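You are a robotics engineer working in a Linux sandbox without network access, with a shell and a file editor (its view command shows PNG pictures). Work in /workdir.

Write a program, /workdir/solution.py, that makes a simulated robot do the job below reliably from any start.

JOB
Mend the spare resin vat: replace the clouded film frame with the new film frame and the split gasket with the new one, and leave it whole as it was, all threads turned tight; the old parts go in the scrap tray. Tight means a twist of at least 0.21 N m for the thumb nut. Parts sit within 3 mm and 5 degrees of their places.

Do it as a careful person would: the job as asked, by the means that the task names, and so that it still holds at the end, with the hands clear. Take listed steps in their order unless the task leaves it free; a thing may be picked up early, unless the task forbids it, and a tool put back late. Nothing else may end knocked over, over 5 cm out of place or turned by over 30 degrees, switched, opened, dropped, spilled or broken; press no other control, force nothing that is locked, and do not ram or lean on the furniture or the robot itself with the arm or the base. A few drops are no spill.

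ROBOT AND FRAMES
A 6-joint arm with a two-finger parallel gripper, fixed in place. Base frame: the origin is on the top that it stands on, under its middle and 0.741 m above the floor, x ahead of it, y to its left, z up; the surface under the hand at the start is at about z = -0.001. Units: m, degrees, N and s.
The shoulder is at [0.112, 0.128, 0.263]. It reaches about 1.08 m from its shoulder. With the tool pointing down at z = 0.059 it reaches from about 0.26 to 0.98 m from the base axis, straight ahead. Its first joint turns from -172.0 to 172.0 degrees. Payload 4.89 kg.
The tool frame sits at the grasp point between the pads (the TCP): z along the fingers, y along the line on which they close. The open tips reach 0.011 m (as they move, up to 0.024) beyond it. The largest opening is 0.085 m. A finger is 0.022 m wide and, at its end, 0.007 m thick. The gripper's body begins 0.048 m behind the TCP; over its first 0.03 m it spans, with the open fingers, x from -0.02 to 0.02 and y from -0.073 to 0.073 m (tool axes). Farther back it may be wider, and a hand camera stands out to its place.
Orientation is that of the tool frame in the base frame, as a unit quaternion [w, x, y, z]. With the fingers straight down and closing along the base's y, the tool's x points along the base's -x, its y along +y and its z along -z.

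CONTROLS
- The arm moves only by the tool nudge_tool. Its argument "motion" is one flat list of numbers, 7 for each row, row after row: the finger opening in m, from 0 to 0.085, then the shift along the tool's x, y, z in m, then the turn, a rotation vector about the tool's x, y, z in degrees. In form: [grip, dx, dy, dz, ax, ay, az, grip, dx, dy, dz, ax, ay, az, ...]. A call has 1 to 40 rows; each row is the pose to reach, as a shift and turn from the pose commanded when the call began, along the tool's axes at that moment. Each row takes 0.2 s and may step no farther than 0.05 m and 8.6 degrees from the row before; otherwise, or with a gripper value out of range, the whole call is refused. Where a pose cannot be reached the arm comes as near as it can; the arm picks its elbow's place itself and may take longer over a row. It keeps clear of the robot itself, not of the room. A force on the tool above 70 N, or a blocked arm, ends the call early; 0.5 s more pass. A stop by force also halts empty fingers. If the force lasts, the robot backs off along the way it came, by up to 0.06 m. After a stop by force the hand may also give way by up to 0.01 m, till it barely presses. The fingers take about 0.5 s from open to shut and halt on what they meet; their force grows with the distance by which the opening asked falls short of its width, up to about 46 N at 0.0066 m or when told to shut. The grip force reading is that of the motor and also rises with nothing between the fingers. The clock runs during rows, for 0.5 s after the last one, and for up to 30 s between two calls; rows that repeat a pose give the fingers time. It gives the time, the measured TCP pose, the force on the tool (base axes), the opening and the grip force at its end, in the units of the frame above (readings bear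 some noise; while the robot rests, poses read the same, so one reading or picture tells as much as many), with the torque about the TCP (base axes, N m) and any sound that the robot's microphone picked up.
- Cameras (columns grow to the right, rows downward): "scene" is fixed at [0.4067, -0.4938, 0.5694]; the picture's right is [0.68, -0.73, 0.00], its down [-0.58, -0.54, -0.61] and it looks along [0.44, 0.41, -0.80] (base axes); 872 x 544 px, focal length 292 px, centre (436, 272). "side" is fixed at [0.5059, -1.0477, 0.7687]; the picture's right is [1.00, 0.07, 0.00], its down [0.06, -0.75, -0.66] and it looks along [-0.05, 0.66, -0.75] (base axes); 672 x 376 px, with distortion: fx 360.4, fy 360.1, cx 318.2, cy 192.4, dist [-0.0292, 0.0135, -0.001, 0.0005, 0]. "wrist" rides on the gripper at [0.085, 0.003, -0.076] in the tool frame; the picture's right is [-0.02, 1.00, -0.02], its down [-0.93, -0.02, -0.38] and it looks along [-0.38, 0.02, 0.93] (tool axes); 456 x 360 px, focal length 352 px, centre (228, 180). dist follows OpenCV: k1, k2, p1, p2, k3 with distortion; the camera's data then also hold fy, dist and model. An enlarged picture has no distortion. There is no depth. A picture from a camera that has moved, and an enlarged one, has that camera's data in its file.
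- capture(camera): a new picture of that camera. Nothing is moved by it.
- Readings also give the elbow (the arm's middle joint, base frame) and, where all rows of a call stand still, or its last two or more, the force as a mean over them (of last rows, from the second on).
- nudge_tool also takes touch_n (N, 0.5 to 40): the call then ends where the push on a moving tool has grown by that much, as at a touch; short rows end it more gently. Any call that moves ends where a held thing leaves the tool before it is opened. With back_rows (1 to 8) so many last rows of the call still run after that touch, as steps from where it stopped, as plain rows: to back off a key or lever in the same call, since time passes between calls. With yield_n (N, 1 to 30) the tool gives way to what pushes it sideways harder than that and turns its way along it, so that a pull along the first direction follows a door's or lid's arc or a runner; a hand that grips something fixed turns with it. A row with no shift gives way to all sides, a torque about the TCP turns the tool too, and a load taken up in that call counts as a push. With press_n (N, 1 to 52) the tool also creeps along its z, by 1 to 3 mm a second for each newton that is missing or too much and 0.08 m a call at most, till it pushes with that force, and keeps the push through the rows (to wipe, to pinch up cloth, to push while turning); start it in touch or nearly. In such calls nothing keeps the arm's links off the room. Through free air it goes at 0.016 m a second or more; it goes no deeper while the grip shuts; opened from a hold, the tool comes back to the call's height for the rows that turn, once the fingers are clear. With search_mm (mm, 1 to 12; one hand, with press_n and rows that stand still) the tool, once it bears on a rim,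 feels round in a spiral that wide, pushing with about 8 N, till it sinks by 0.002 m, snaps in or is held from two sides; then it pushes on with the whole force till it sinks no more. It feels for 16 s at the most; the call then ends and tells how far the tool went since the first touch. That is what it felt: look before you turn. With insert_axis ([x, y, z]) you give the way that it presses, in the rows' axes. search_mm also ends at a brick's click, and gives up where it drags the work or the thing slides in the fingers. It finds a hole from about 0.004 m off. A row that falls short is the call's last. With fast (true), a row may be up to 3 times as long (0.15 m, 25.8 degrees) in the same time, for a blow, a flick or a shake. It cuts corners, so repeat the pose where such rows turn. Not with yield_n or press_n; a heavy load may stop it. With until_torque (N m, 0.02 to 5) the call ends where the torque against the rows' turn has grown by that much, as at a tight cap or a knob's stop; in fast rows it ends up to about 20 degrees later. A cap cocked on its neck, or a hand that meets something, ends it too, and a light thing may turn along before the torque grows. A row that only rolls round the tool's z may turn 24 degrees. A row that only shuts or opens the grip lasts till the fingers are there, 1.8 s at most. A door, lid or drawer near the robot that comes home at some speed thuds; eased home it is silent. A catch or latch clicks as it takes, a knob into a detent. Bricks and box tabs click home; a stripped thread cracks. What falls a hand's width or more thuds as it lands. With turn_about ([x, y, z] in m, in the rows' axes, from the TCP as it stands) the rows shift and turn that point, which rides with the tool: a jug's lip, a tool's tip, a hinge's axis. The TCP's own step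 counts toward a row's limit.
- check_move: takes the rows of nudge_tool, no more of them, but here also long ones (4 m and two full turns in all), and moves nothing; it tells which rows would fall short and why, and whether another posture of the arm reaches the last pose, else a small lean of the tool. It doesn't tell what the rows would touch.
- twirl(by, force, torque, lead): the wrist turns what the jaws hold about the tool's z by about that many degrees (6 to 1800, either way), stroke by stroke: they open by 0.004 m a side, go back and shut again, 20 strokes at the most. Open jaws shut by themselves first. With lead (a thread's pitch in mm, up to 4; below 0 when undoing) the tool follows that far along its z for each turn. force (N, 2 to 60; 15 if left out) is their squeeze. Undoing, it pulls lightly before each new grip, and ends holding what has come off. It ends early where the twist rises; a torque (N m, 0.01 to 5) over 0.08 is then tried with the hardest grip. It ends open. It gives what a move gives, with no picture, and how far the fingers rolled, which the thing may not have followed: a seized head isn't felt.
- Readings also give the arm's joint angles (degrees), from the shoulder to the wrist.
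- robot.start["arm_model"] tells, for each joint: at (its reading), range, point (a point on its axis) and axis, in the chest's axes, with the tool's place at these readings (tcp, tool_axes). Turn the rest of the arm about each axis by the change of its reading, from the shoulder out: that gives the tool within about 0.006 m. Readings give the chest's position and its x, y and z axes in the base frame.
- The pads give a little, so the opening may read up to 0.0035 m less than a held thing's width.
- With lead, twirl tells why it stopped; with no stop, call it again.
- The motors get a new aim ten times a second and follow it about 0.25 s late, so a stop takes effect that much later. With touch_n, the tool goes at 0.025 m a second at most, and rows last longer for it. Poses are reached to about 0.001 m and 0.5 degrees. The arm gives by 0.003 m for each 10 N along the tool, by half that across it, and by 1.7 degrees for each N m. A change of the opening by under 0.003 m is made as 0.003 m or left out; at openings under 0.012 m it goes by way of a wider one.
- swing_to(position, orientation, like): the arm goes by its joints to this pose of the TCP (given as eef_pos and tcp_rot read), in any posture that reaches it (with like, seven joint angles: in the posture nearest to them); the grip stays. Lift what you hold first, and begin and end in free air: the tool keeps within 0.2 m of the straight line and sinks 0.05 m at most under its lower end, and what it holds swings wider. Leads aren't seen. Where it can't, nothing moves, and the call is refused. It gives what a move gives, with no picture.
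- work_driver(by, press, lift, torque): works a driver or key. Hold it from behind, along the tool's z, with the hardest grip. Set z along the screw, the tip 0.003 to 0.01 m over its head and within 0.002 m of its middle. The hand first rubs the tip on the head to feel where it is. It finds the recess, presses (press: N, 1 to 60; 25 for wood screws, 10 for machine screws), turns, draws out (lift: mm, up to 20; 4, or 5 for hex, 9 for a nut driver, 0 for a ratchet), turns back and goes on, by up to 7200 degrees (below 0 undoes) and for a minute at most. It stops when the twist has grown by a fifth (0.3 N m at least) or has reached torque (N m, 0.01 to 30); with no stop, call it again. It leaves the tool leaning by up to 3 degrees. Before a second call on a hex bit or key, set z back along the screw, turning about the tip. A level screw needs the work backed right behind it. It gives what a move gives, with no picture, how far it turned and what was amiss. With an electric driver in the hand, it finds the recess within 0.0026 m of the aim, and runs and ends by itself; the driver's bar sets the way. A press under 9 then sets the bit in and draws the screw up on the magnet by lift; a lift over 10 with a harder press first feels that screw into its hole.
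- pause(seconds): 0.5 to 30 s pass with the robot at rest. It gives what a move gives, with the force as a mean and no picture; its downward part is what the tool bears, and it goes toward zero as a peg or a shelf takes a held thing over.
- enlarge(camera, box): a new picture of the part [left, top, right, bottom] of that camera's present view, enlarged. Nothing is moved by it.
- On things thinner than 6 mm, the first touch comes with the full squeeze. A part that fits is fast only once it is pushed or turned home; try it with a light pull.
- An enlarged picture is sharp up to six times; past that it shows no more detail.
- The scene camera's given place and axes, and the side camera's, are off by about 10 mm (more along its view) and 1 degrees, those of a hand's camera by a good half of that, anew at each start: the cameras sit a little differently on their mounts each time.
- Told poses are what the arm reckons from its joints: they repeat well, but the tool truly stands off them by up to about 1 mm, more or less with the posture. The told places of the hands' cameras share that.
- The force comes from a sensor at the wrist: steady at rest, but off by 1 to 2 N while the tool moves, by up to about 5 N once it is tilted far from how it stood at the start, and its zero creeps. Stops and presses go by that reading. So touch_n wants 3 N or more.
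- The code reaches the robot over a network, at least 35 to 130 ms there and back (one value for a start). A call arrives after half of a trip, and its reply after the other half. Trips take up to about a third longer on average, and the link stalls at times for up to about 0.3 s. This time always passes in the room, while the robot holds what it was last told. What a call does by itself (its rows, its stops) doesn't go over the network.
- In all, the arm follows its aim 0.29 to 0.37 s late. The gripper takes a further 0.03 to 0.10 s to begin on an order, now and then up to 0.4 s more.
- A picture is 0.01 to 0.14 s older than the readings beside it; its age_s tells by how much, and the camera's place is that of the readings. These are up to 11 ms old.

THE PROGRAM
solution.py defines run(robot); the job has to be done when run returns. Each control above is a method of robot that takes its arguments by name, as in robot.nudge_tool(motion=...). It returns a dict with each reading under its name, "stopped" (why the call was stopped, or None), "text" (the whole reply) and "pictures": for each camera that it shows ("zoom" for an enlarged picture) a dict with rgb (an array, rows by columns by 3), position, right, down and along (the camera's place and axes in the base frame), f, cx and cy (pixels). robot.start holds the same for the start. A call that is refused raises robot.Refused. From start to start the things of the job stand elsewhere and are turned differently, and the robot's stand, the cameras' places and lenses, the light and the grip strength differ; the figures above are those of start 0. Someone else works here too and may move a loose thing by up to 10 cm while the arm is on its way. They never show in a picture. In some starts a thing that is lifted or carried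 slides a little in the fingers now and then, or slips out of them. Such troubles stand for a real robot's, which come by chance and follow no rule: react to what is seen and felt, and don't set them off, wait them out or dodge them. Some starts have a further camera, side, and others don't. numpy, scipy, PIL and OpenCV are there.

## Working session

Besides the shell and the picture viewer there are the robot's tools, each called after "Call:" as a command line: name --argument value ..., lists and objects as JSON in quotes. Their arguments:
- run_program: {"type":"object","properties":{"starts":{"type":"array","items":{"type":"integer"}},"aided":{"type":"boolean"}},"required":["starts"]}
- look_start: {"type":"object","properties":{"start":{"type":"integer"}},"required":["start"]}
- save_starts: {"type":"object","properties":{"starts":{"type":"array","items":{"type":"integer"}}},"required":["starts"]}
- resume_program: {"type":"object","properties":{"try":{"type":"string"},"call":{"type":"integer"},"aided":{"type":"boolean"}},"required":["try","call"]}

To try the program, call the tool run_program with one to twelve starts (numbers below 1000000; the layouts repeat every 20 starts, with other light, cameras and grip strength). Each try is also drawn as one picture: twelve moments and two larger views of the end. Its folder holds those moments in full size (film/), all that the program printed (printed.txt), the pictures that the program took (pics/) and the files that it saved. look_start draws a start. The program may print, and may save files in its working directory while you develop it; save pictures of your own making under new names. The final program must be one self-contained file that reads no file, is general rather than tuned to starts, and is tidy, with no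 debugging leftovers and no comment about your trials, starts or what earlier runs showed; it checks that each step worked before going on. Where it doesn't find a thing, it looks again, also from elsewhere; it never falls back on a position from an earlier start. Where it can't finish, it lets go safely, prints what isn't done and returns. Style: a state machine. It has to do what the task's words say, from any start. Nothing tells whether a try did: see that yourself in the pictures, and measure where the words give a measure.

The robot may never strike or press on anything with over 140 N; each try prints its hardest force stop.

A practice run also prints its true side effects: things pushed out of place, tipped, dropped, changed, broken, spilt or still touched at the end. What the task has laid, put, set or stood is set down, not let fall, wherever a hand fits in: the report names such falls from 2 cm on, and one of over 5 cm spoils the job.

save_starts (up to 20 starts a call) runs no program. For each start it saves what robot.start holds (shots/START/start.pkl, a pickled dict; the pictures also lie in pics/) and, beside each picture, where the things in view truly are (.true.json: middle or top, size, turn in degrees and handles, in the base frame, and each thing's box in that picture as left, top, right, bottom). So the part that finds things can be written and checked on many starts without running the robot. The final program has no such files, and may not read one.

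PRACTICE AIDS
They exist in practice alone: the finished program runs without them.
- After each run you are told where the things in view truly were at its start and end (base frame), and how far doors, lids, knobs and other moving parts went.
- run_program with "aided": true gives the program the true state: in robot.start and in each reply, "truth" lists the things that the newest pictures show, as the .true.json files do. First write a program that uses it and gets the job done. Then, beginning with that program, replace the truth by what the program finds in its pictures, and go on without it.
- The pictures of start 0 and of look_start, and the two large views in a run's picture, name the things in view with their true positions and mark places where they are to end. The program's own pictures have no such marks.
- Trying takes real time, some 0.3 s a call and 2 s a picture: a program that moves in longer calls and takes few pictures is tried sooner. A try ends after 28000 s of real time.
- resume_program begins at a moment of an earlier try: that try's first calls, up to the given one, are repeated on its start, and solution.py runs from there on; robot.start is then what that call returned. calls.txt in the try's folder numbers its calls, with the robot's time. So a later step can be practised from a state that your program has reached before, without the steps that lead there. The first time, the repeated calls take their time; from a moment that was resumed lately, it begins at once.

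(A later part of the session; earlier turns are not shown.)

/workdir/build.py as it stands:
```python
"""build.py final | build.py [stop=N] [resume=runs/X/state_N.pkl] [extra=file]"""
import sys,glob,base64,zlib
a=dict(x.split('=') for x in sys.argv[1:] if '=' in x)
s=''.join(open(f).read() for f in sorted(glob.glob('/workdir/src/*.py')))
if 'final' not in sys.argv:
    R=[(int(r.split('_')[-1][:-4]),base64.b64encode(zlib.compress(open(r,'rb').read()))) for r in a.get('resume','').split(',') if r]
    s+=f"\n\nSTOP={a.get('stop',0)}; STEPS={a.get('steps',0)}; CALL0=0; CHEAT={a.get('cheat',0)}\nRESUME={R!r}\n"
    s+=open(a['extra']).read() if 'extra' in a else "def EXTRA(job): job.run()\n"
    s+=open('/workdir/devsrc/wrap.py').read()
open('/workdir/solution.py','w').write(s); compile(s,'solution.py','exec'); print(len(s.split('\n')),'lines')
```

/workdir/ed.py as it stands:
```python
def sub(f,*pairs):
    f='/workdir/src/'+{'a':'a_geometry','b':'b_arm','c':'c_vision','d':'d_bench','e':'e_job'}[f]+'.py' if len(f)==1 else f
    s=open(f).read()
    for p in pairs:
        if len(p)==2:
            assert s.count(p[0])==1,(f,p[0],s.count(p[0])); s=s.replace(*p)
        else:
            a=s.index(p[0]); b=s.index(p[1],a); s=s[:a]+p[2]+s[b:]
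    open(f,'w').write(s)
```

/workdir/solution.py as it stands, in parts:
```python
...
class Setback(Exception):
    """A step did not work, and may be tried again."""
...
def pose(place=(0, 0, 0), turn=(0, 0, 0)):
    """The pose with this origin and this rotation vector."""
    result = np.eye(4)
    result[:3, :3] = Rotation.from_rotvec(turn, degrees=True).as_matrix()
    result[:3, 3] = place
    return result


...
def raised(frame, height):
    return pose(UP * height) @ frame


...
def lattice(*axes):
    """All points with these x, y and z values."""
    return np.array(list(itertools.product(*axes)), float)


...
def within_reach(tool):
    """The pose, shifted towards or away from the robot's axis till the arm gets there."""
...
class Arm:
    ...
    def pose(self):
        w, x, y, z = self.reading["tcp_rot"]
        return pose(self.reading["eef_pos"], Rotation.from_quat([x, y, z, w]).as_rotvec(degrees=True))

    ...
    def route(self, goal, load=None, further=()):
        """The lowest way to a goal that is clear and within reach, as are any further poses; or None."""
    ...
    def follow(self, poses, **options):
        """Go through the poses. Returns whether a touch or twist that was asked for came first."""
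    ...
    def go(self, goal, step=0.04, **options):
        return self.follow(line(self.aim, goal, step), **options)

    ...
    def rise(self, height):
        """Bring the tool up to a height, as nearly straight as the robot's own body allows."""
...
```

View /workdir/tmp/m.png

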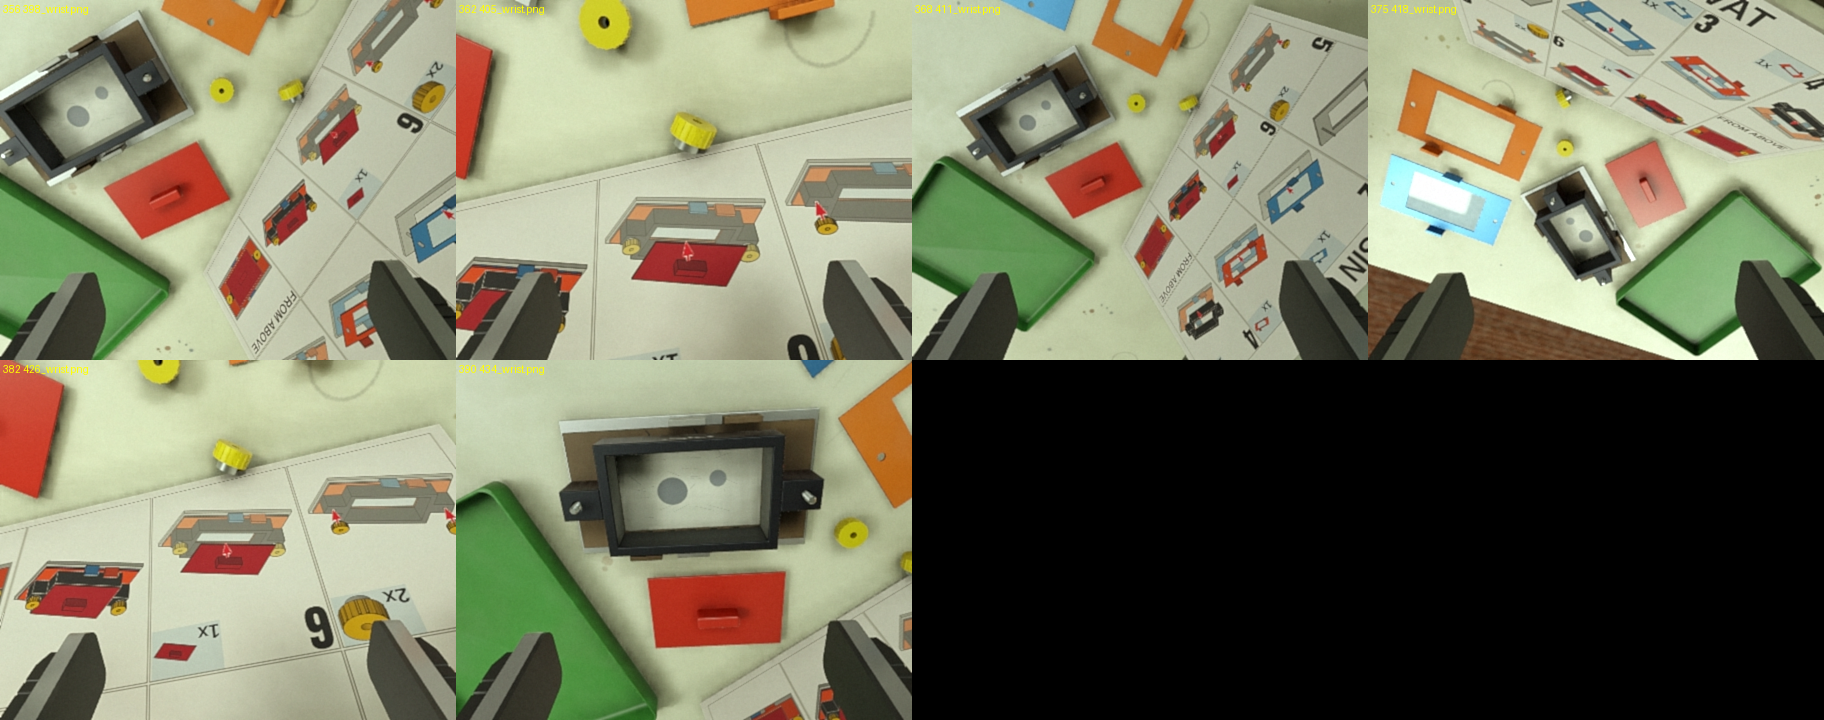

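Call:
run_program --starts '[418]'

```text
start 418: the program ran to its end; ended at 1 s after 5 calls; force stops 0; side effects: none; picture: runs/077_start418/film.png
truly, at the start (base frame, m): vat carrier middle [0.119, -0.628, 0.027], turned 120.0 degrees; new film frame middle [0.157, -0.901, 0.008], turned 98.0 degrees; new gasket middle [0.009, -0.924, 0.008], turned 98.0 degrees; vat body middle [0.119, -0.628, 0.03], turned 120.0 degrees; dust cover middle [0.119, -0.628, 0.052], turned 120.0 degrees; thumb nut middle [0.162, -0.703, 0.054], turned 120.0 degrees; thumb nut middle [0.075, -0.553, 0.054], turned 120.0 degrees; clouded film frame middle [0.119, -0.628, 0.018], turned 120.0 degrees; split gasket middle [0.119, -0.628, 0.021], turned 120.0 degrees; scrap tray top [0.126, -0.298, 0.002], turned 83.0 degrees; leaflet middle [-0.179, -0.524, 0.122], turned 83.0 degrees
truly, at the end (base frame, m): vat carrier middle [0.119, -0.628, 0.027], turned 120.0 degrees; new film frame middle [0.157, -0.901, 0.008], turned 98.0 degrees; new gasket middle [0.009, -0.924, 0.008], turned 98.0 degrees; vat body middle [0.119, -0.628, 0.03], turned 120.0 degrees; dust cover middle [0.119, -0.628, 0.052], turned 120.0 degrees; thumb nut middle [0.162, -0.703, 0.054], turned 120.0 degrees; thumb nut middle [0.075, -0.553, 0.054], turned 120.0 degrees; clouded film frame middle [0.119, -0.628, 0.018], turned 120.0 degrees; split gasket middle [0.119, -0.628, 0.021], turned 120.0 degrees; scrap tray top [0.126, -0.298, 0.002], turned 83.0 degrees; leaflet middle [-0.179, -0.524, 0.122], turned 83.0 degrees
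0.25 every row is in reach
0.3 would fall short: row 1 (row 1: the arm would meet the robot's body; short by 0.048 m and 0.0 degrees; no clear posture reaches the last pose from here; it does with the tool turned by [0.0, 15.0, 0.0] degrees about the base axes)
0.36 would fall short: row 1 (row 1: the arm would meet the robot's body; short by 0.107 m and 0.0 degrees; no clear posture reaches the last pose from here; it does with the tool turned by [0.0, 15.0, 0.0] degrees about the base axes)
0.42 would fall short: row 1 (row 1: the arm would meet the robot's body; short by 0.167 m and 0.0 degrees; another posture of the arm reaches the last pose)
clock: 1.4
eef_pos: [-0.2087, -0.7479, 0.2522]
tcp_rot: [-0.001, 0.0, 1.0, -0.001]
contact_force: [-0.2, 0.3, 0.1]
wrist_torque: [-0.03, -0.03, -0.01]
width: 0.0851
grip_force: 0.0
joint angles: [-119.5, 44.4, 0.0, 56.3, 100.8, 90.0, -119.5]
elbow: [-0.0801, -0.2621, 0.567]
out of reach, approached as far as the arm can: row 2 (row 2: the arm would meet the robot's body; short by 0.031 m and 0.0 degrees)
joints allow a turn about the tool's z of: [290.0, -50.0]
chest position: [-0.0001, -0.0, 0.2629]
chest axes: [[1.0, 0.0, 0.0], [0.0, 1.0, 0.0], [0.0, 0.0, 1.0]]
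```

```bash
cd /workdir && cat > tmp/e78.py <<'E'
from ed import sub
sub('b', ('''    def roll_to(self, roll''', '''    def rise(self, height):
        """Bring the tool up to a height, as nearly straight as the robot's own body allows."""
        top, steps = raised(self.aim, max(0, height - self.aim[2, 3])), np.linspace(-0.15, 0.15, 7)
        for shift in sorted(lattice(steps, steps, [0]), key=np.linalg.norm):
            way = self.route(within_reach(pose(shift) @ top))
            if way:
                self.follow(way)
                return
        raise Setback("the arm cannot rise")

    def roll_to(self, roll'''))
sub('e', ('''        self.arm.go(within_reach(raised(self.arm.aim, max(0, 0.42 - self.arm.aim[2, 3]))))
''', '''        self.arm.rise(0.42)
'''))
E
PYTHONPATH=. python3 tmp/e78.py && python3 build.py stop=1
```

```text
1695 lines
```

Call:
run_program --starts '[418]'

```text
start 418: the program ran to its end; ended at 55 s after 99 calls; force stops 0; side effects: none; picture: runs/078_start418/film.png
truly, at the start (base frame, m): vat carrier middle [0.119, -0.628, 0.027], turned 120.0 degrees; new film frame middle [0.157, -0.901, 0.008], turned 98.0 degrees; new gasket middle [0.009, -0.924, 0.008], turned 98.0 degrees; vat body middle [0.119, -0.628, 0.03], turned 120.0 degrees; dust cover middle [0.119, -0.628, 0.052], turned 120.0 degrees; thumb nut middle [0.162, -0.703, 0.054], turned 120.0 degrees; thumb nut middle [0.075, -0.553, 0.054], turned 120.0 degrees; clouded film frame middle [0.119, -0.628, 0.018], turned 120.0 degrees; split gasket middle [0.119, -0.628, 0.021], turned 120.0 degrees; scrap tray top [0.126, -0.298, 0.002], turned 83.0 degrees; leaflet middle [-0.179, -0.524, 0.122], turned 83.0 degrees
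truly, at the end (base frame, m): vat carrier middle [0.119, -0.628, 0.027], turned 120.0 degrees; new film frame middle [0.157, -0.901, 0.008], turned 98.0 degrees; new gasket middle [0.009, -0.924, 0.008], turned 98.0 degrees; vat body middle [0.119, -0.628, 0.03], turned 120.0 degrees; dust cover middle [0.119, -0.628, 0.052], turned 120.0 degrees; thumb nut middle [0.162, -0.703, 0.054], turned 120.0 degrees; thumb nut middle [0.075, -0.553, 0.054], turned 120.0 degrees; clouded film frame middle [0.119, -0.628, 0.018], turned 120.0 degrees; split gasket middle [0.119, -0.628, 0.021], turned 120.0 degrees; scrap tray top [0.126, -0.298, 0.002], turned 83.0 degrees; leaflet middle [-0.179, -0.524, 0.122], turned 83.0 degrees; scrap tray middle [0.126, -0.298, 0.012], turned 83.0 degrees
The vat is mended.
```

```bash
cd /workdir && python3 build.py final && wc -l solution.py && awk 'length>118' solution.py | wc -l && python3 -m pyflakes solution.py 2>&1 | head
```

```text
1598 lines
1597 solution.py
0
python3.13: No module named pyflakes
```

```bash
cd /workdir && cp solution.py tmp/final_079.py && sed -n 1,420p solution.py
```

```text
"""Mend the spare resin vat: swap its film frame and gasket and close it up again.

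The job is a state machine (class Job). Hand handles the parts, Arm does the moving, and Bench keeps
track of where the things are. Poses are 4 x 4 matrices in the base frame; lengths are in metres,
angles in degrees.
"""
import itertools
from contextlib import suppress
from dataclasses import dataclass, replace
from enum import Enum
from functools import partial

import cv2
import numpy as np
from scipy import ndimage
from scipy.spatial import cKDTree
from scipy.spatial.transform import Rotation

UP = np.array([0.0, 0.0, 1.0])
SIDES = np.array([(1, 0), (-1, 0), (0, 1), (0, -1)])


class Setback(Exception):
    """A step did not work, and may be tried again."""


class DeadEnd(Setback):
    """A step did not work, and trying again would not help."""


# ---------------------------------------------------------------------------- geometry

def pose(place=(0, 0, 0), turn=(0, 0, 0)):
    """The pose with this origin and this rotation vector."""
    result = np.eye(4)
    result[:3, :3] = Rotation.from_rotvec(turn, degrees=True).as_matrix()
    result[:3, 3] = place
    return result


def level(place, yaw):
    return pose(place, (0, 0, yaw))


def yawed(angle):
    return pose(turn=(0, 0, angle))


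def raised(frame, height):
    return pose(UP * height) @ frame


def apply(frame, points):
    return np.asarray(points) @ frame[:3, :3].T + frame[:3, 3]


def turn_of(frame):
    return Rotation.from_matrix(frame[:3, :3]).as_rotvec(degrees=True)


def yaw_of(frame):
    return np.degrees(np.arctan2(frame[1, 0], frame[0, 0]))


def tilt_of(frame):
    return np.degrees(np.arccos(np.clip(frame[2, 2], -1, 1)))


def wrap(angle, period=360):
    return (angle + period / 2) % period - period / 2


def unit(vector):
    return vector / np.linalg.norm(vector, axis=-1, keepdims=True)


def apart(one, other):
    """The level distance between two poses."""
    return np.linalg.norm(one[:2, 3] - other[:2, 3])


def lattice(*axes):
    """All points with these x, y and z values."""
    return np.array(list(itertools.product(*axes)), float)


def cheapest(options):
    """The options, tuples that begin with a cost, in order; the impossible ones are left out."""
    return sorted((option for option in options if np.isfinite(option[0])), key=lambda o: o[0])


inverse = np.linalg.inv
HAND_DOWN = pose(turn=(180, 0, 0))


# ---------------------------------------------------------------------------- arm

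SHOULDER = np.array([0.06, 0.0, 0.263])
UPPER_ARM, FOREARM, WRIST_OFFSET, WRIST_LINK, HAND_LENGTH = 0.425, 0.392, 0.134, 0.1, 0.242
ROLL_LIMIT = 168
MAX_ROWS = 40
WIDE_OPEN = 0.085
FINGERTIP = 0.0245
HAND_BALLS = np.array([  # x, y, z in the tool frame, and radius
    (0, 0.03, -0.035, 0.022), (0, -0.03, -0.035, 0.022), (0, 0.04, -0.07, 0.03),
    (0, -0.04, -0.07, 0.03), (0, 0, -0.11, 0.045), (0, 0, -0.17, 0.045),
    (0.095, 0, -0.095, 0.035), (-0.055, 0, -0.13, 0.03), (0, 0, 0.005, 0.012)])
STAND = cKDTree(lattice(np.linspace(-0.155, 0.155, 32), np.linspace(-0.215, 0.135, 36), np.linspace(0.06, 0.1, 5)))


class Posture:
    """How the arm stands, elbow up, when the tool is at a pose."""

    def __init__(self, tool):
        self.tool = tool
        along = tool[:3, 2]
        self.wrist = tool[:3, 3] - HAND_LENGTH * along
        x, y, _ = self.wrist - SHOULDER
        swing = np.arctan2(y, x) - np.arcsin(min(1, WRIST_OFFSET / np.hypot(x, y)))
        self.left = np.array([-np.sin(swing), np.cos(swing), 0])
        back = unit(np.cross(self.left, along))
        self.knuckle = self.wrist + WRIST_LINK * back
        self.forearm_end = self.knuckle - WRIST_OFFSET * self.left
        self.stretch = np.linalg.norm(self.forearm_end - SHOULDER)
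        self.ahead = np.cross(self.left, UP) @ (self.forearm_end - SHOULDER)
        self.swing = np.degrees(swing)
        self.roll = np.degrees(np.arctan2(np.cross(back, tool[:3, 0]) @ along, back @ tool[:3, 0]))

    @property
    def possible(self):
        return 0.15 < self.stretch < 0.808 and self.ahead > 0.09 and abs(self.roll) < ROLL_LIMIT + 3

    def clearance(self, obstacles):
        """The least gap between hand, wrist or forearm and a tree of obstacle points."""
        line = unit(self.forearm_end - SHOULDER)
        out = (UPPER_ARM ** 2 - FOREARM ** 2 + self.stretch ** 2) / (2 * self.stretch)
        rise = np.sqrt(max(0, UPPER_ARM ** 2 - out ** 2))
        elbow = SHOULDER + out * line + rise * np.cross(line, self.left)
        links = np.vstack([np.linspace(elbow, self.forearm_end, 9),
                           np.linspace(self.forearm_end, self.knuckle, 4), self.wrist])
        centres = np.vstack([apply(self.tool, HAND_BALLS[:, :3]), links])
        radii = np.append(HAND_BALLS[:, 3], np.full(len(links), 0.06))
        return np.min(obstacles.query(centres)[0] - radii)


def hanging(place, roll):
    """The tool pointing down at a place, with the wrist at this roll."""
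    tool = pose(place) @ HAND_DOWN
    return tool @ yawed(roll - Posture(tool).roll)


def outward(frame):
    """The level direction from the robot's axis to a pose."""
    return unit((frame[:3, 3] - SHOULDER) * (1, 1, 0))


def within_reach(tool):
    """The pose, shifted towards or away from the robot's axis till the arm gets there."""
    for _ in range(30):
        posture = Posture(tool)
        if posture.stretch < 0.8 and posture.ahead > 0.13:
            break
        tool = pose(outward(tool) * (-0.01 if posture.stretch > 0.5 else 0.01)) @ tool
    return tool


def line(start, goal, step=0.04, turn_step=8):
    """Poses on the straight way from start to goal."""
    shift, turn = goal[:3, 3] - start[:3, 3], turn_of(inverse(start) @ goal)
    count = int(max(np.linalg.norm(shift) / step, np.linalg.norm(turn) / turn_step)) + 1
    return [pose(shift * t) @ start @ pose(turn=turn * t) for t in np.arange(1, count + 1) / count]


def arc(start, goal, step=0.04, turn_step=7.5):
    """Poses on a way round the robot's axis on which the wrist's roll stays in its range."""
    first, last = Posture(start), Posture(goal)
    change = goal @ inverse(start)
    rough = (last.swing - last.roll) - (first.swing - first.roll)
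    twist = np.degrees(np.arctan2(change[1, 0] - change[0, 1], change[0, 0] + change[1, 1]))
    twist = rough + wrap(twist - rough)
    lean = turn_of(yawed(-twist) @ change)
    ends = [frame[:3, 3] - SHOULDER for frame in (start, goal)]
    a, b = [np.array([np.hypot(x, y), np.arctan2(y, x), z]) for x, y, z in ends]
    length = np.linalg.norm((b - a) * (1, max(a[0], b[0]), 1))
    count = int(max(length / step, np.hypot(twist, np.linalg.norm(lean)) / turn_step)) + 1
    way = []
    for t in np.arange(1, count + 1) / count:
        radius, bearing, z = a + t * (b - a)
        frame = yawed(t * twist) @ pose(turn=t * lean) @ start
        frame[:3, 3] = SHOULDER + (radius * np.cos(bearing), radius * np.sin(bearing), z)
        way.append(frame)
    return way


class Arm:
    """Moves the tool through poses of the base frame and keeps the latest reading."""

    def __init__(self, robot):
        self.robot = robot
        self.reading = robot.start
        self.aim = self.pose
        self.opening = min(WIDE_OPEN, robot.start["width"])
        self.obstacles = STAND

    @property
    def pose(self):
        w, x, y, z = self.reading["tcp_rot"]
        return pose(self.reading["eef_pos"], Rotation.from_quat([x, y, z, w]).as_rotvec(degrees=True))

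    @property
    def width(self):
        return self.reading["width"]

    @property
    def roll(self):
        return self.reading["joint angles"][-1]

    @property
    def twist(self):
        """The torque against a clockwise turn of the tool."""
        return -self.pose[:3, 2] @ self.reading["wrist_torque"]

    def gap(self, tool, load=None, obstacles=None):
        """The least gap between the obstacles and the arm or a load, given as points of the tool."""
        obstacles = obstacles or self.obstacles
        gap = Posture(tool).clearance(obstacles)
        return gap if load is None else min(gap, obstacles.query(apply(tool, load))[0].min())

    def strain(self, tool, load=None):
        """How unwelcome a pose is: zero when at ease, infinite when impossible."""
        posture = Posture(tool)
        if not posture.possible or self.gap(tool, load, STAND) < 0.007:
            return np.inf
        return (100 * max(0, 0.035 - self.gap(tool, load)) + max(0, abs(posture.roll) - 150) / 20
                + 60 * max(0, posture.stretch - 0.785, 0.15 - posture.ahead, 2 * (0.175 - posture.stretch)))

    def rows(self, poses):
        rows, before = [], np.zeros(3)
        for frame in poses:
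            step = inverse(self.aim) @ frame
            turn = turn_of(step)
            if np.linalg.norm(turn - before) > 180:
                turn += 360 * unit(-turn if np.linalg.norm(turn) > 60 else before)
            rows += [self.opening, *step[:3, 3], *turn]
            before = turn
        return [float(value) for value in rows]

    def route(self, goal, load=None, further=()):
        """The lowest way to a goal that is clear and within reach, as are any further poses; or None."""
        wanted = min(0.03, self.gap(self.aim, load), self.gap(goal, load)) - 0.005
        options = []
        for height in (0, 0.2, 0.3, 0.4):
            first, last = [within_reach(raised(end, height - end[2, 3])) if end[2, 3] < height else end
                           for end in (self.aim, goal)]
            corners = [self.aim, first, *map(within_reach, arc(first, last)[:-1]), last, goal]
            way = [tool for a, b in zip(corners, corners[1:]) if a is not b for tool in line(a, b, 0.046)]
            if min(self.gap(tool, load, STAND) for tool in way) > min(0.007, wanted):
                options.append((max(0, wanted - min(self.gap(tool, load) for tool in way)), way))
        for _, way in cheapest(options):
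            stride = 1 + len(way) // (MAX_ROWS - len(further))
            reply = self.robot.check_move(motion=self.rows(way[::-stride][::-1] + list(further)))
            if not reply.get("would fall short"):
                return way
        return None

    def follow(self, poses, **options):
        """Go through the poses. Returns whether a touch or twist that was asked for came first."""
        for first in range(0, len(poses), 22):
            part = poses[first:first + 22]
            self.reading = self.robot.nudge_tool(motion=self.rows(part), **options)
            stopped = self.reading["stopped"]
            if "out of reach" in self.reading["text"]:
                self.aim = self.pose
                raise Setback("the arm fell short")
            if stopped or "press_n" in options:
                self.aim = self.pose
                if stopped and (not options or "left the tool" in stopped):
                    raise Setback(stopped)
                return True
            miss = inverse(part[-1]) @ self.pose
            trust = 0.3 if np.linalg.norm(self.reading["contact_force"]) < 2 else 0
            self.aim = part[-1] @ pose(trust * miss[:3, 3], trust * turn_of(miss))
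        return False

    def go(self, goal, step=0.04, **options):
        return self.follow(line(self.aim, goal, step), **options)

    def feel(self, goal, force, near=0.0):
        """Go gently towards a goal till the way is barred. Returns whether it was.

        A touch farther than near from the goal counts only if the tool then gets no further.
        """
        stops = []
        while self.go(goal, 0.004, touch_n=force):
            stops.append(np.linalg.norm((goal - self.pose)[:3, 3]))
            if stops[-1] < near or len(stops) > 1 and stops[-1] > stops[-2] - 0.001:
                return True
        return False

    def travel(self, goal, load=None):
        way = self.route(goal, load)
        if not way:
            raise Setback("the arm cannot get there")
        self.follow(way)

    def rise(self, height):
        """Bring the tool up to a height, as nearly straight as the robot's own body allows."""
        top, steps = raised(self.aim, max(0, height - self.aim[2, 3])), np.linspace(-0.15, 0.15, 7)
        for shift in sorted(lattice(steps, steps, [0]), key=np.linalg.norm):
            way = self.route(within_reach(pose(shift) @ top))
            if way:
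                self.follow(way)
                return
        raise Setback("the arm cannot rise")

    def roll_to(self, roll, lead=0.0, step=23.5, **options):
        """Roll the wrist, advancing by the lead with each full turn."""
        turn = roll - self.roll
        turns = np.linspace(0, turn, int(abs(turn) / step) + 2)[1:]
        return self.follow([self.aim @ level(UP * lead * t / 360, t) for t in turns], **options)

    def grip(self, opening):
        self.opening = opening
        self.follow([self.aim])
        return self.width

    def force(self, seconds=0.5):
        """The mean force on the tool at rest."""
        self.reading = self.robot.pause(seconds=seconds)
        return np.array(self.reading.get("mean force", self.reading["contact_force"]))


# ---------------------------------------------------------------------------- shapes

@dataclass
class Solid:
    """An upright box, or a disc if it has one half size only, with an optional window."""
    half: tuple
    heights: tuple
    centre: tuple = (0, 0)
    window: tuple = ()

    def depth(self, xy, hollow=True):
        """How far points lie inside the outline; negative outside."""
        xy = xy - np.array(self.centre)

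        def inside(half):
            if len(half) == 1:
                return half[0] - np.linalg.norm(xy, axis=-1)
            return np.min(np.array(half) - np.abs(xy), axis=-1)
        return np.minimum(inside(self.half), -inside(self.window) if self.window and hollow else np.inf)

    def outline(self):
        """Rows of x, y and the outward normal along the outline."""
        rows = []
        for half, sign in ((self.half, 1), (self.window, -1)):
            if len(half) == 1:
                for angle in np.radians(np.arange(0, 360, 12 if half[0] > 0.006 else 45)):
                    normal = np.array([np.cos(angle), np.sin(angle)])
                    rows.append((*(normal * half[0] + self.centre), *(sign * normal)))
            elif half:
                for normal in SIDES:
                    along = normal[::-1] * half
                    count = min(24, int(np.linalg.norm(along) / 0.002))
                    for t in (2 * np.arange(count) + 1 - count) / (count + 0.5):
                        rows.append((*(normal * half + t * along + self.centre), *(sign * normal)))
        return np.array(rows)


@dataclass
class Shape:
    """A thing at its nominal size, with its origin in the middle of its underside."""
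    colour: str
    solids: list

    def __post_init__(self):
        rows = np.vstack([np.insert(solid.outline(), 2, z, axis=1)
                          for solid in self.solids for z in solid.heights])
        self.points = rows[:, :3]
        self.normals = np.insert(rows[:, 3:], 2, 0, axis=1)
        self.half = np.abs(self.points[:, :2]).max(axis=0)
        self.height = self.points[:, 2].max()
        self.face = self.solids[0].heights[1]
        self.round = len(self.solids[0].half) == 1

    def depth(self, xy, hollow=True):
        return np.max([solid.depth(xy, hollow) for solid in self.solids], axis=0)

    def edges(self, eye):
        """The edge points that stand out when seen from a point, and their normals."""
        beside = self.points + 0.00005 * self.normals
        slope = (eye - beside)[:, :2] / (eye - beside)[:, 2:]
        seen = np.ones(len(beside), bool)
        for solid in self.solids:
            rise = np.linspace(*solid.heights, 7)[:, None, None] - beside[:, 2:]
            seen &= np.all(solid.depth(beside[:, :2] + rise * slope) < 0, axis=0)
        if self.colour == "black":
            seen |= (beside[:, 2] == self.face) & (self.depth(beside[:, :2]) < 0)
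        return self.points[seen], self.normals[seen]


PLATE_HALF, WINDOW_HALF, PLATE_THICKNESS = (0.1017, 0.0517), (0.0618, 0.0378), 0.003
TAB_Y, TAB_HEIGHT, GASKET_TAB_X = 0.056, 0.021, 0.039
STUD_X, STUD_TOP, CARRIER_TOP, BODY_HEIGHT, WALL_Y = 0.089, 0.061, 0.01, 0.033, 0.0415
FEET = np.array([(x, y, 0) for x in (0.095, -0.095) for y in (0.049, -0.049)])


def plate(colour, tab_x):
    tabs = [Solid((0.014, 0.0025), (0, TAB_HEIGHT), (side * tab_x, side * TAB_Y)) for side in (1, -1)]
    return Shape(colour, [Solid(PLATE_HALF, (0, PLATE_THICKNESS), window=WINDOW_HALF)] + tabs)


NEW_FRAME, OLD_FRAME = plate("blue", 0), plate("grey", 0)
NEW_GASKET, OLD_GASKET = plate("red", GASKET_TAB_X), plate("brown", GASKET_TAB_X)
COVER = Shape("red", [Solid((0.0693, 0.0452), (0.006, 0.009)), Solid((0.019, 0.007), (0.009, 0.026))])
NUT = Shape("yellow", [Solid((0.013,), (0.006, 0.018))])
BODY = Shape("black", [Solid((0.0698, 0.0458), (0, BODY_HEIGHT), window=WINDOW_HALF)]
             + [Solid((0.0163, 0.0125), (0, BODY_HEIGHT), (side * 0.0852, 0)) for side in (1, -1)])
CARRIER = Shape("grey", [Solid((0.1055, 0.0605), (0.004, CARRIER_TOP), window=(0.063, 0.0385))]
                + [Solid((0.003,), (CARRIER_TOP, STUD_TOP), (side * STUD_X, 0)) for side in (1, -1)])
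```

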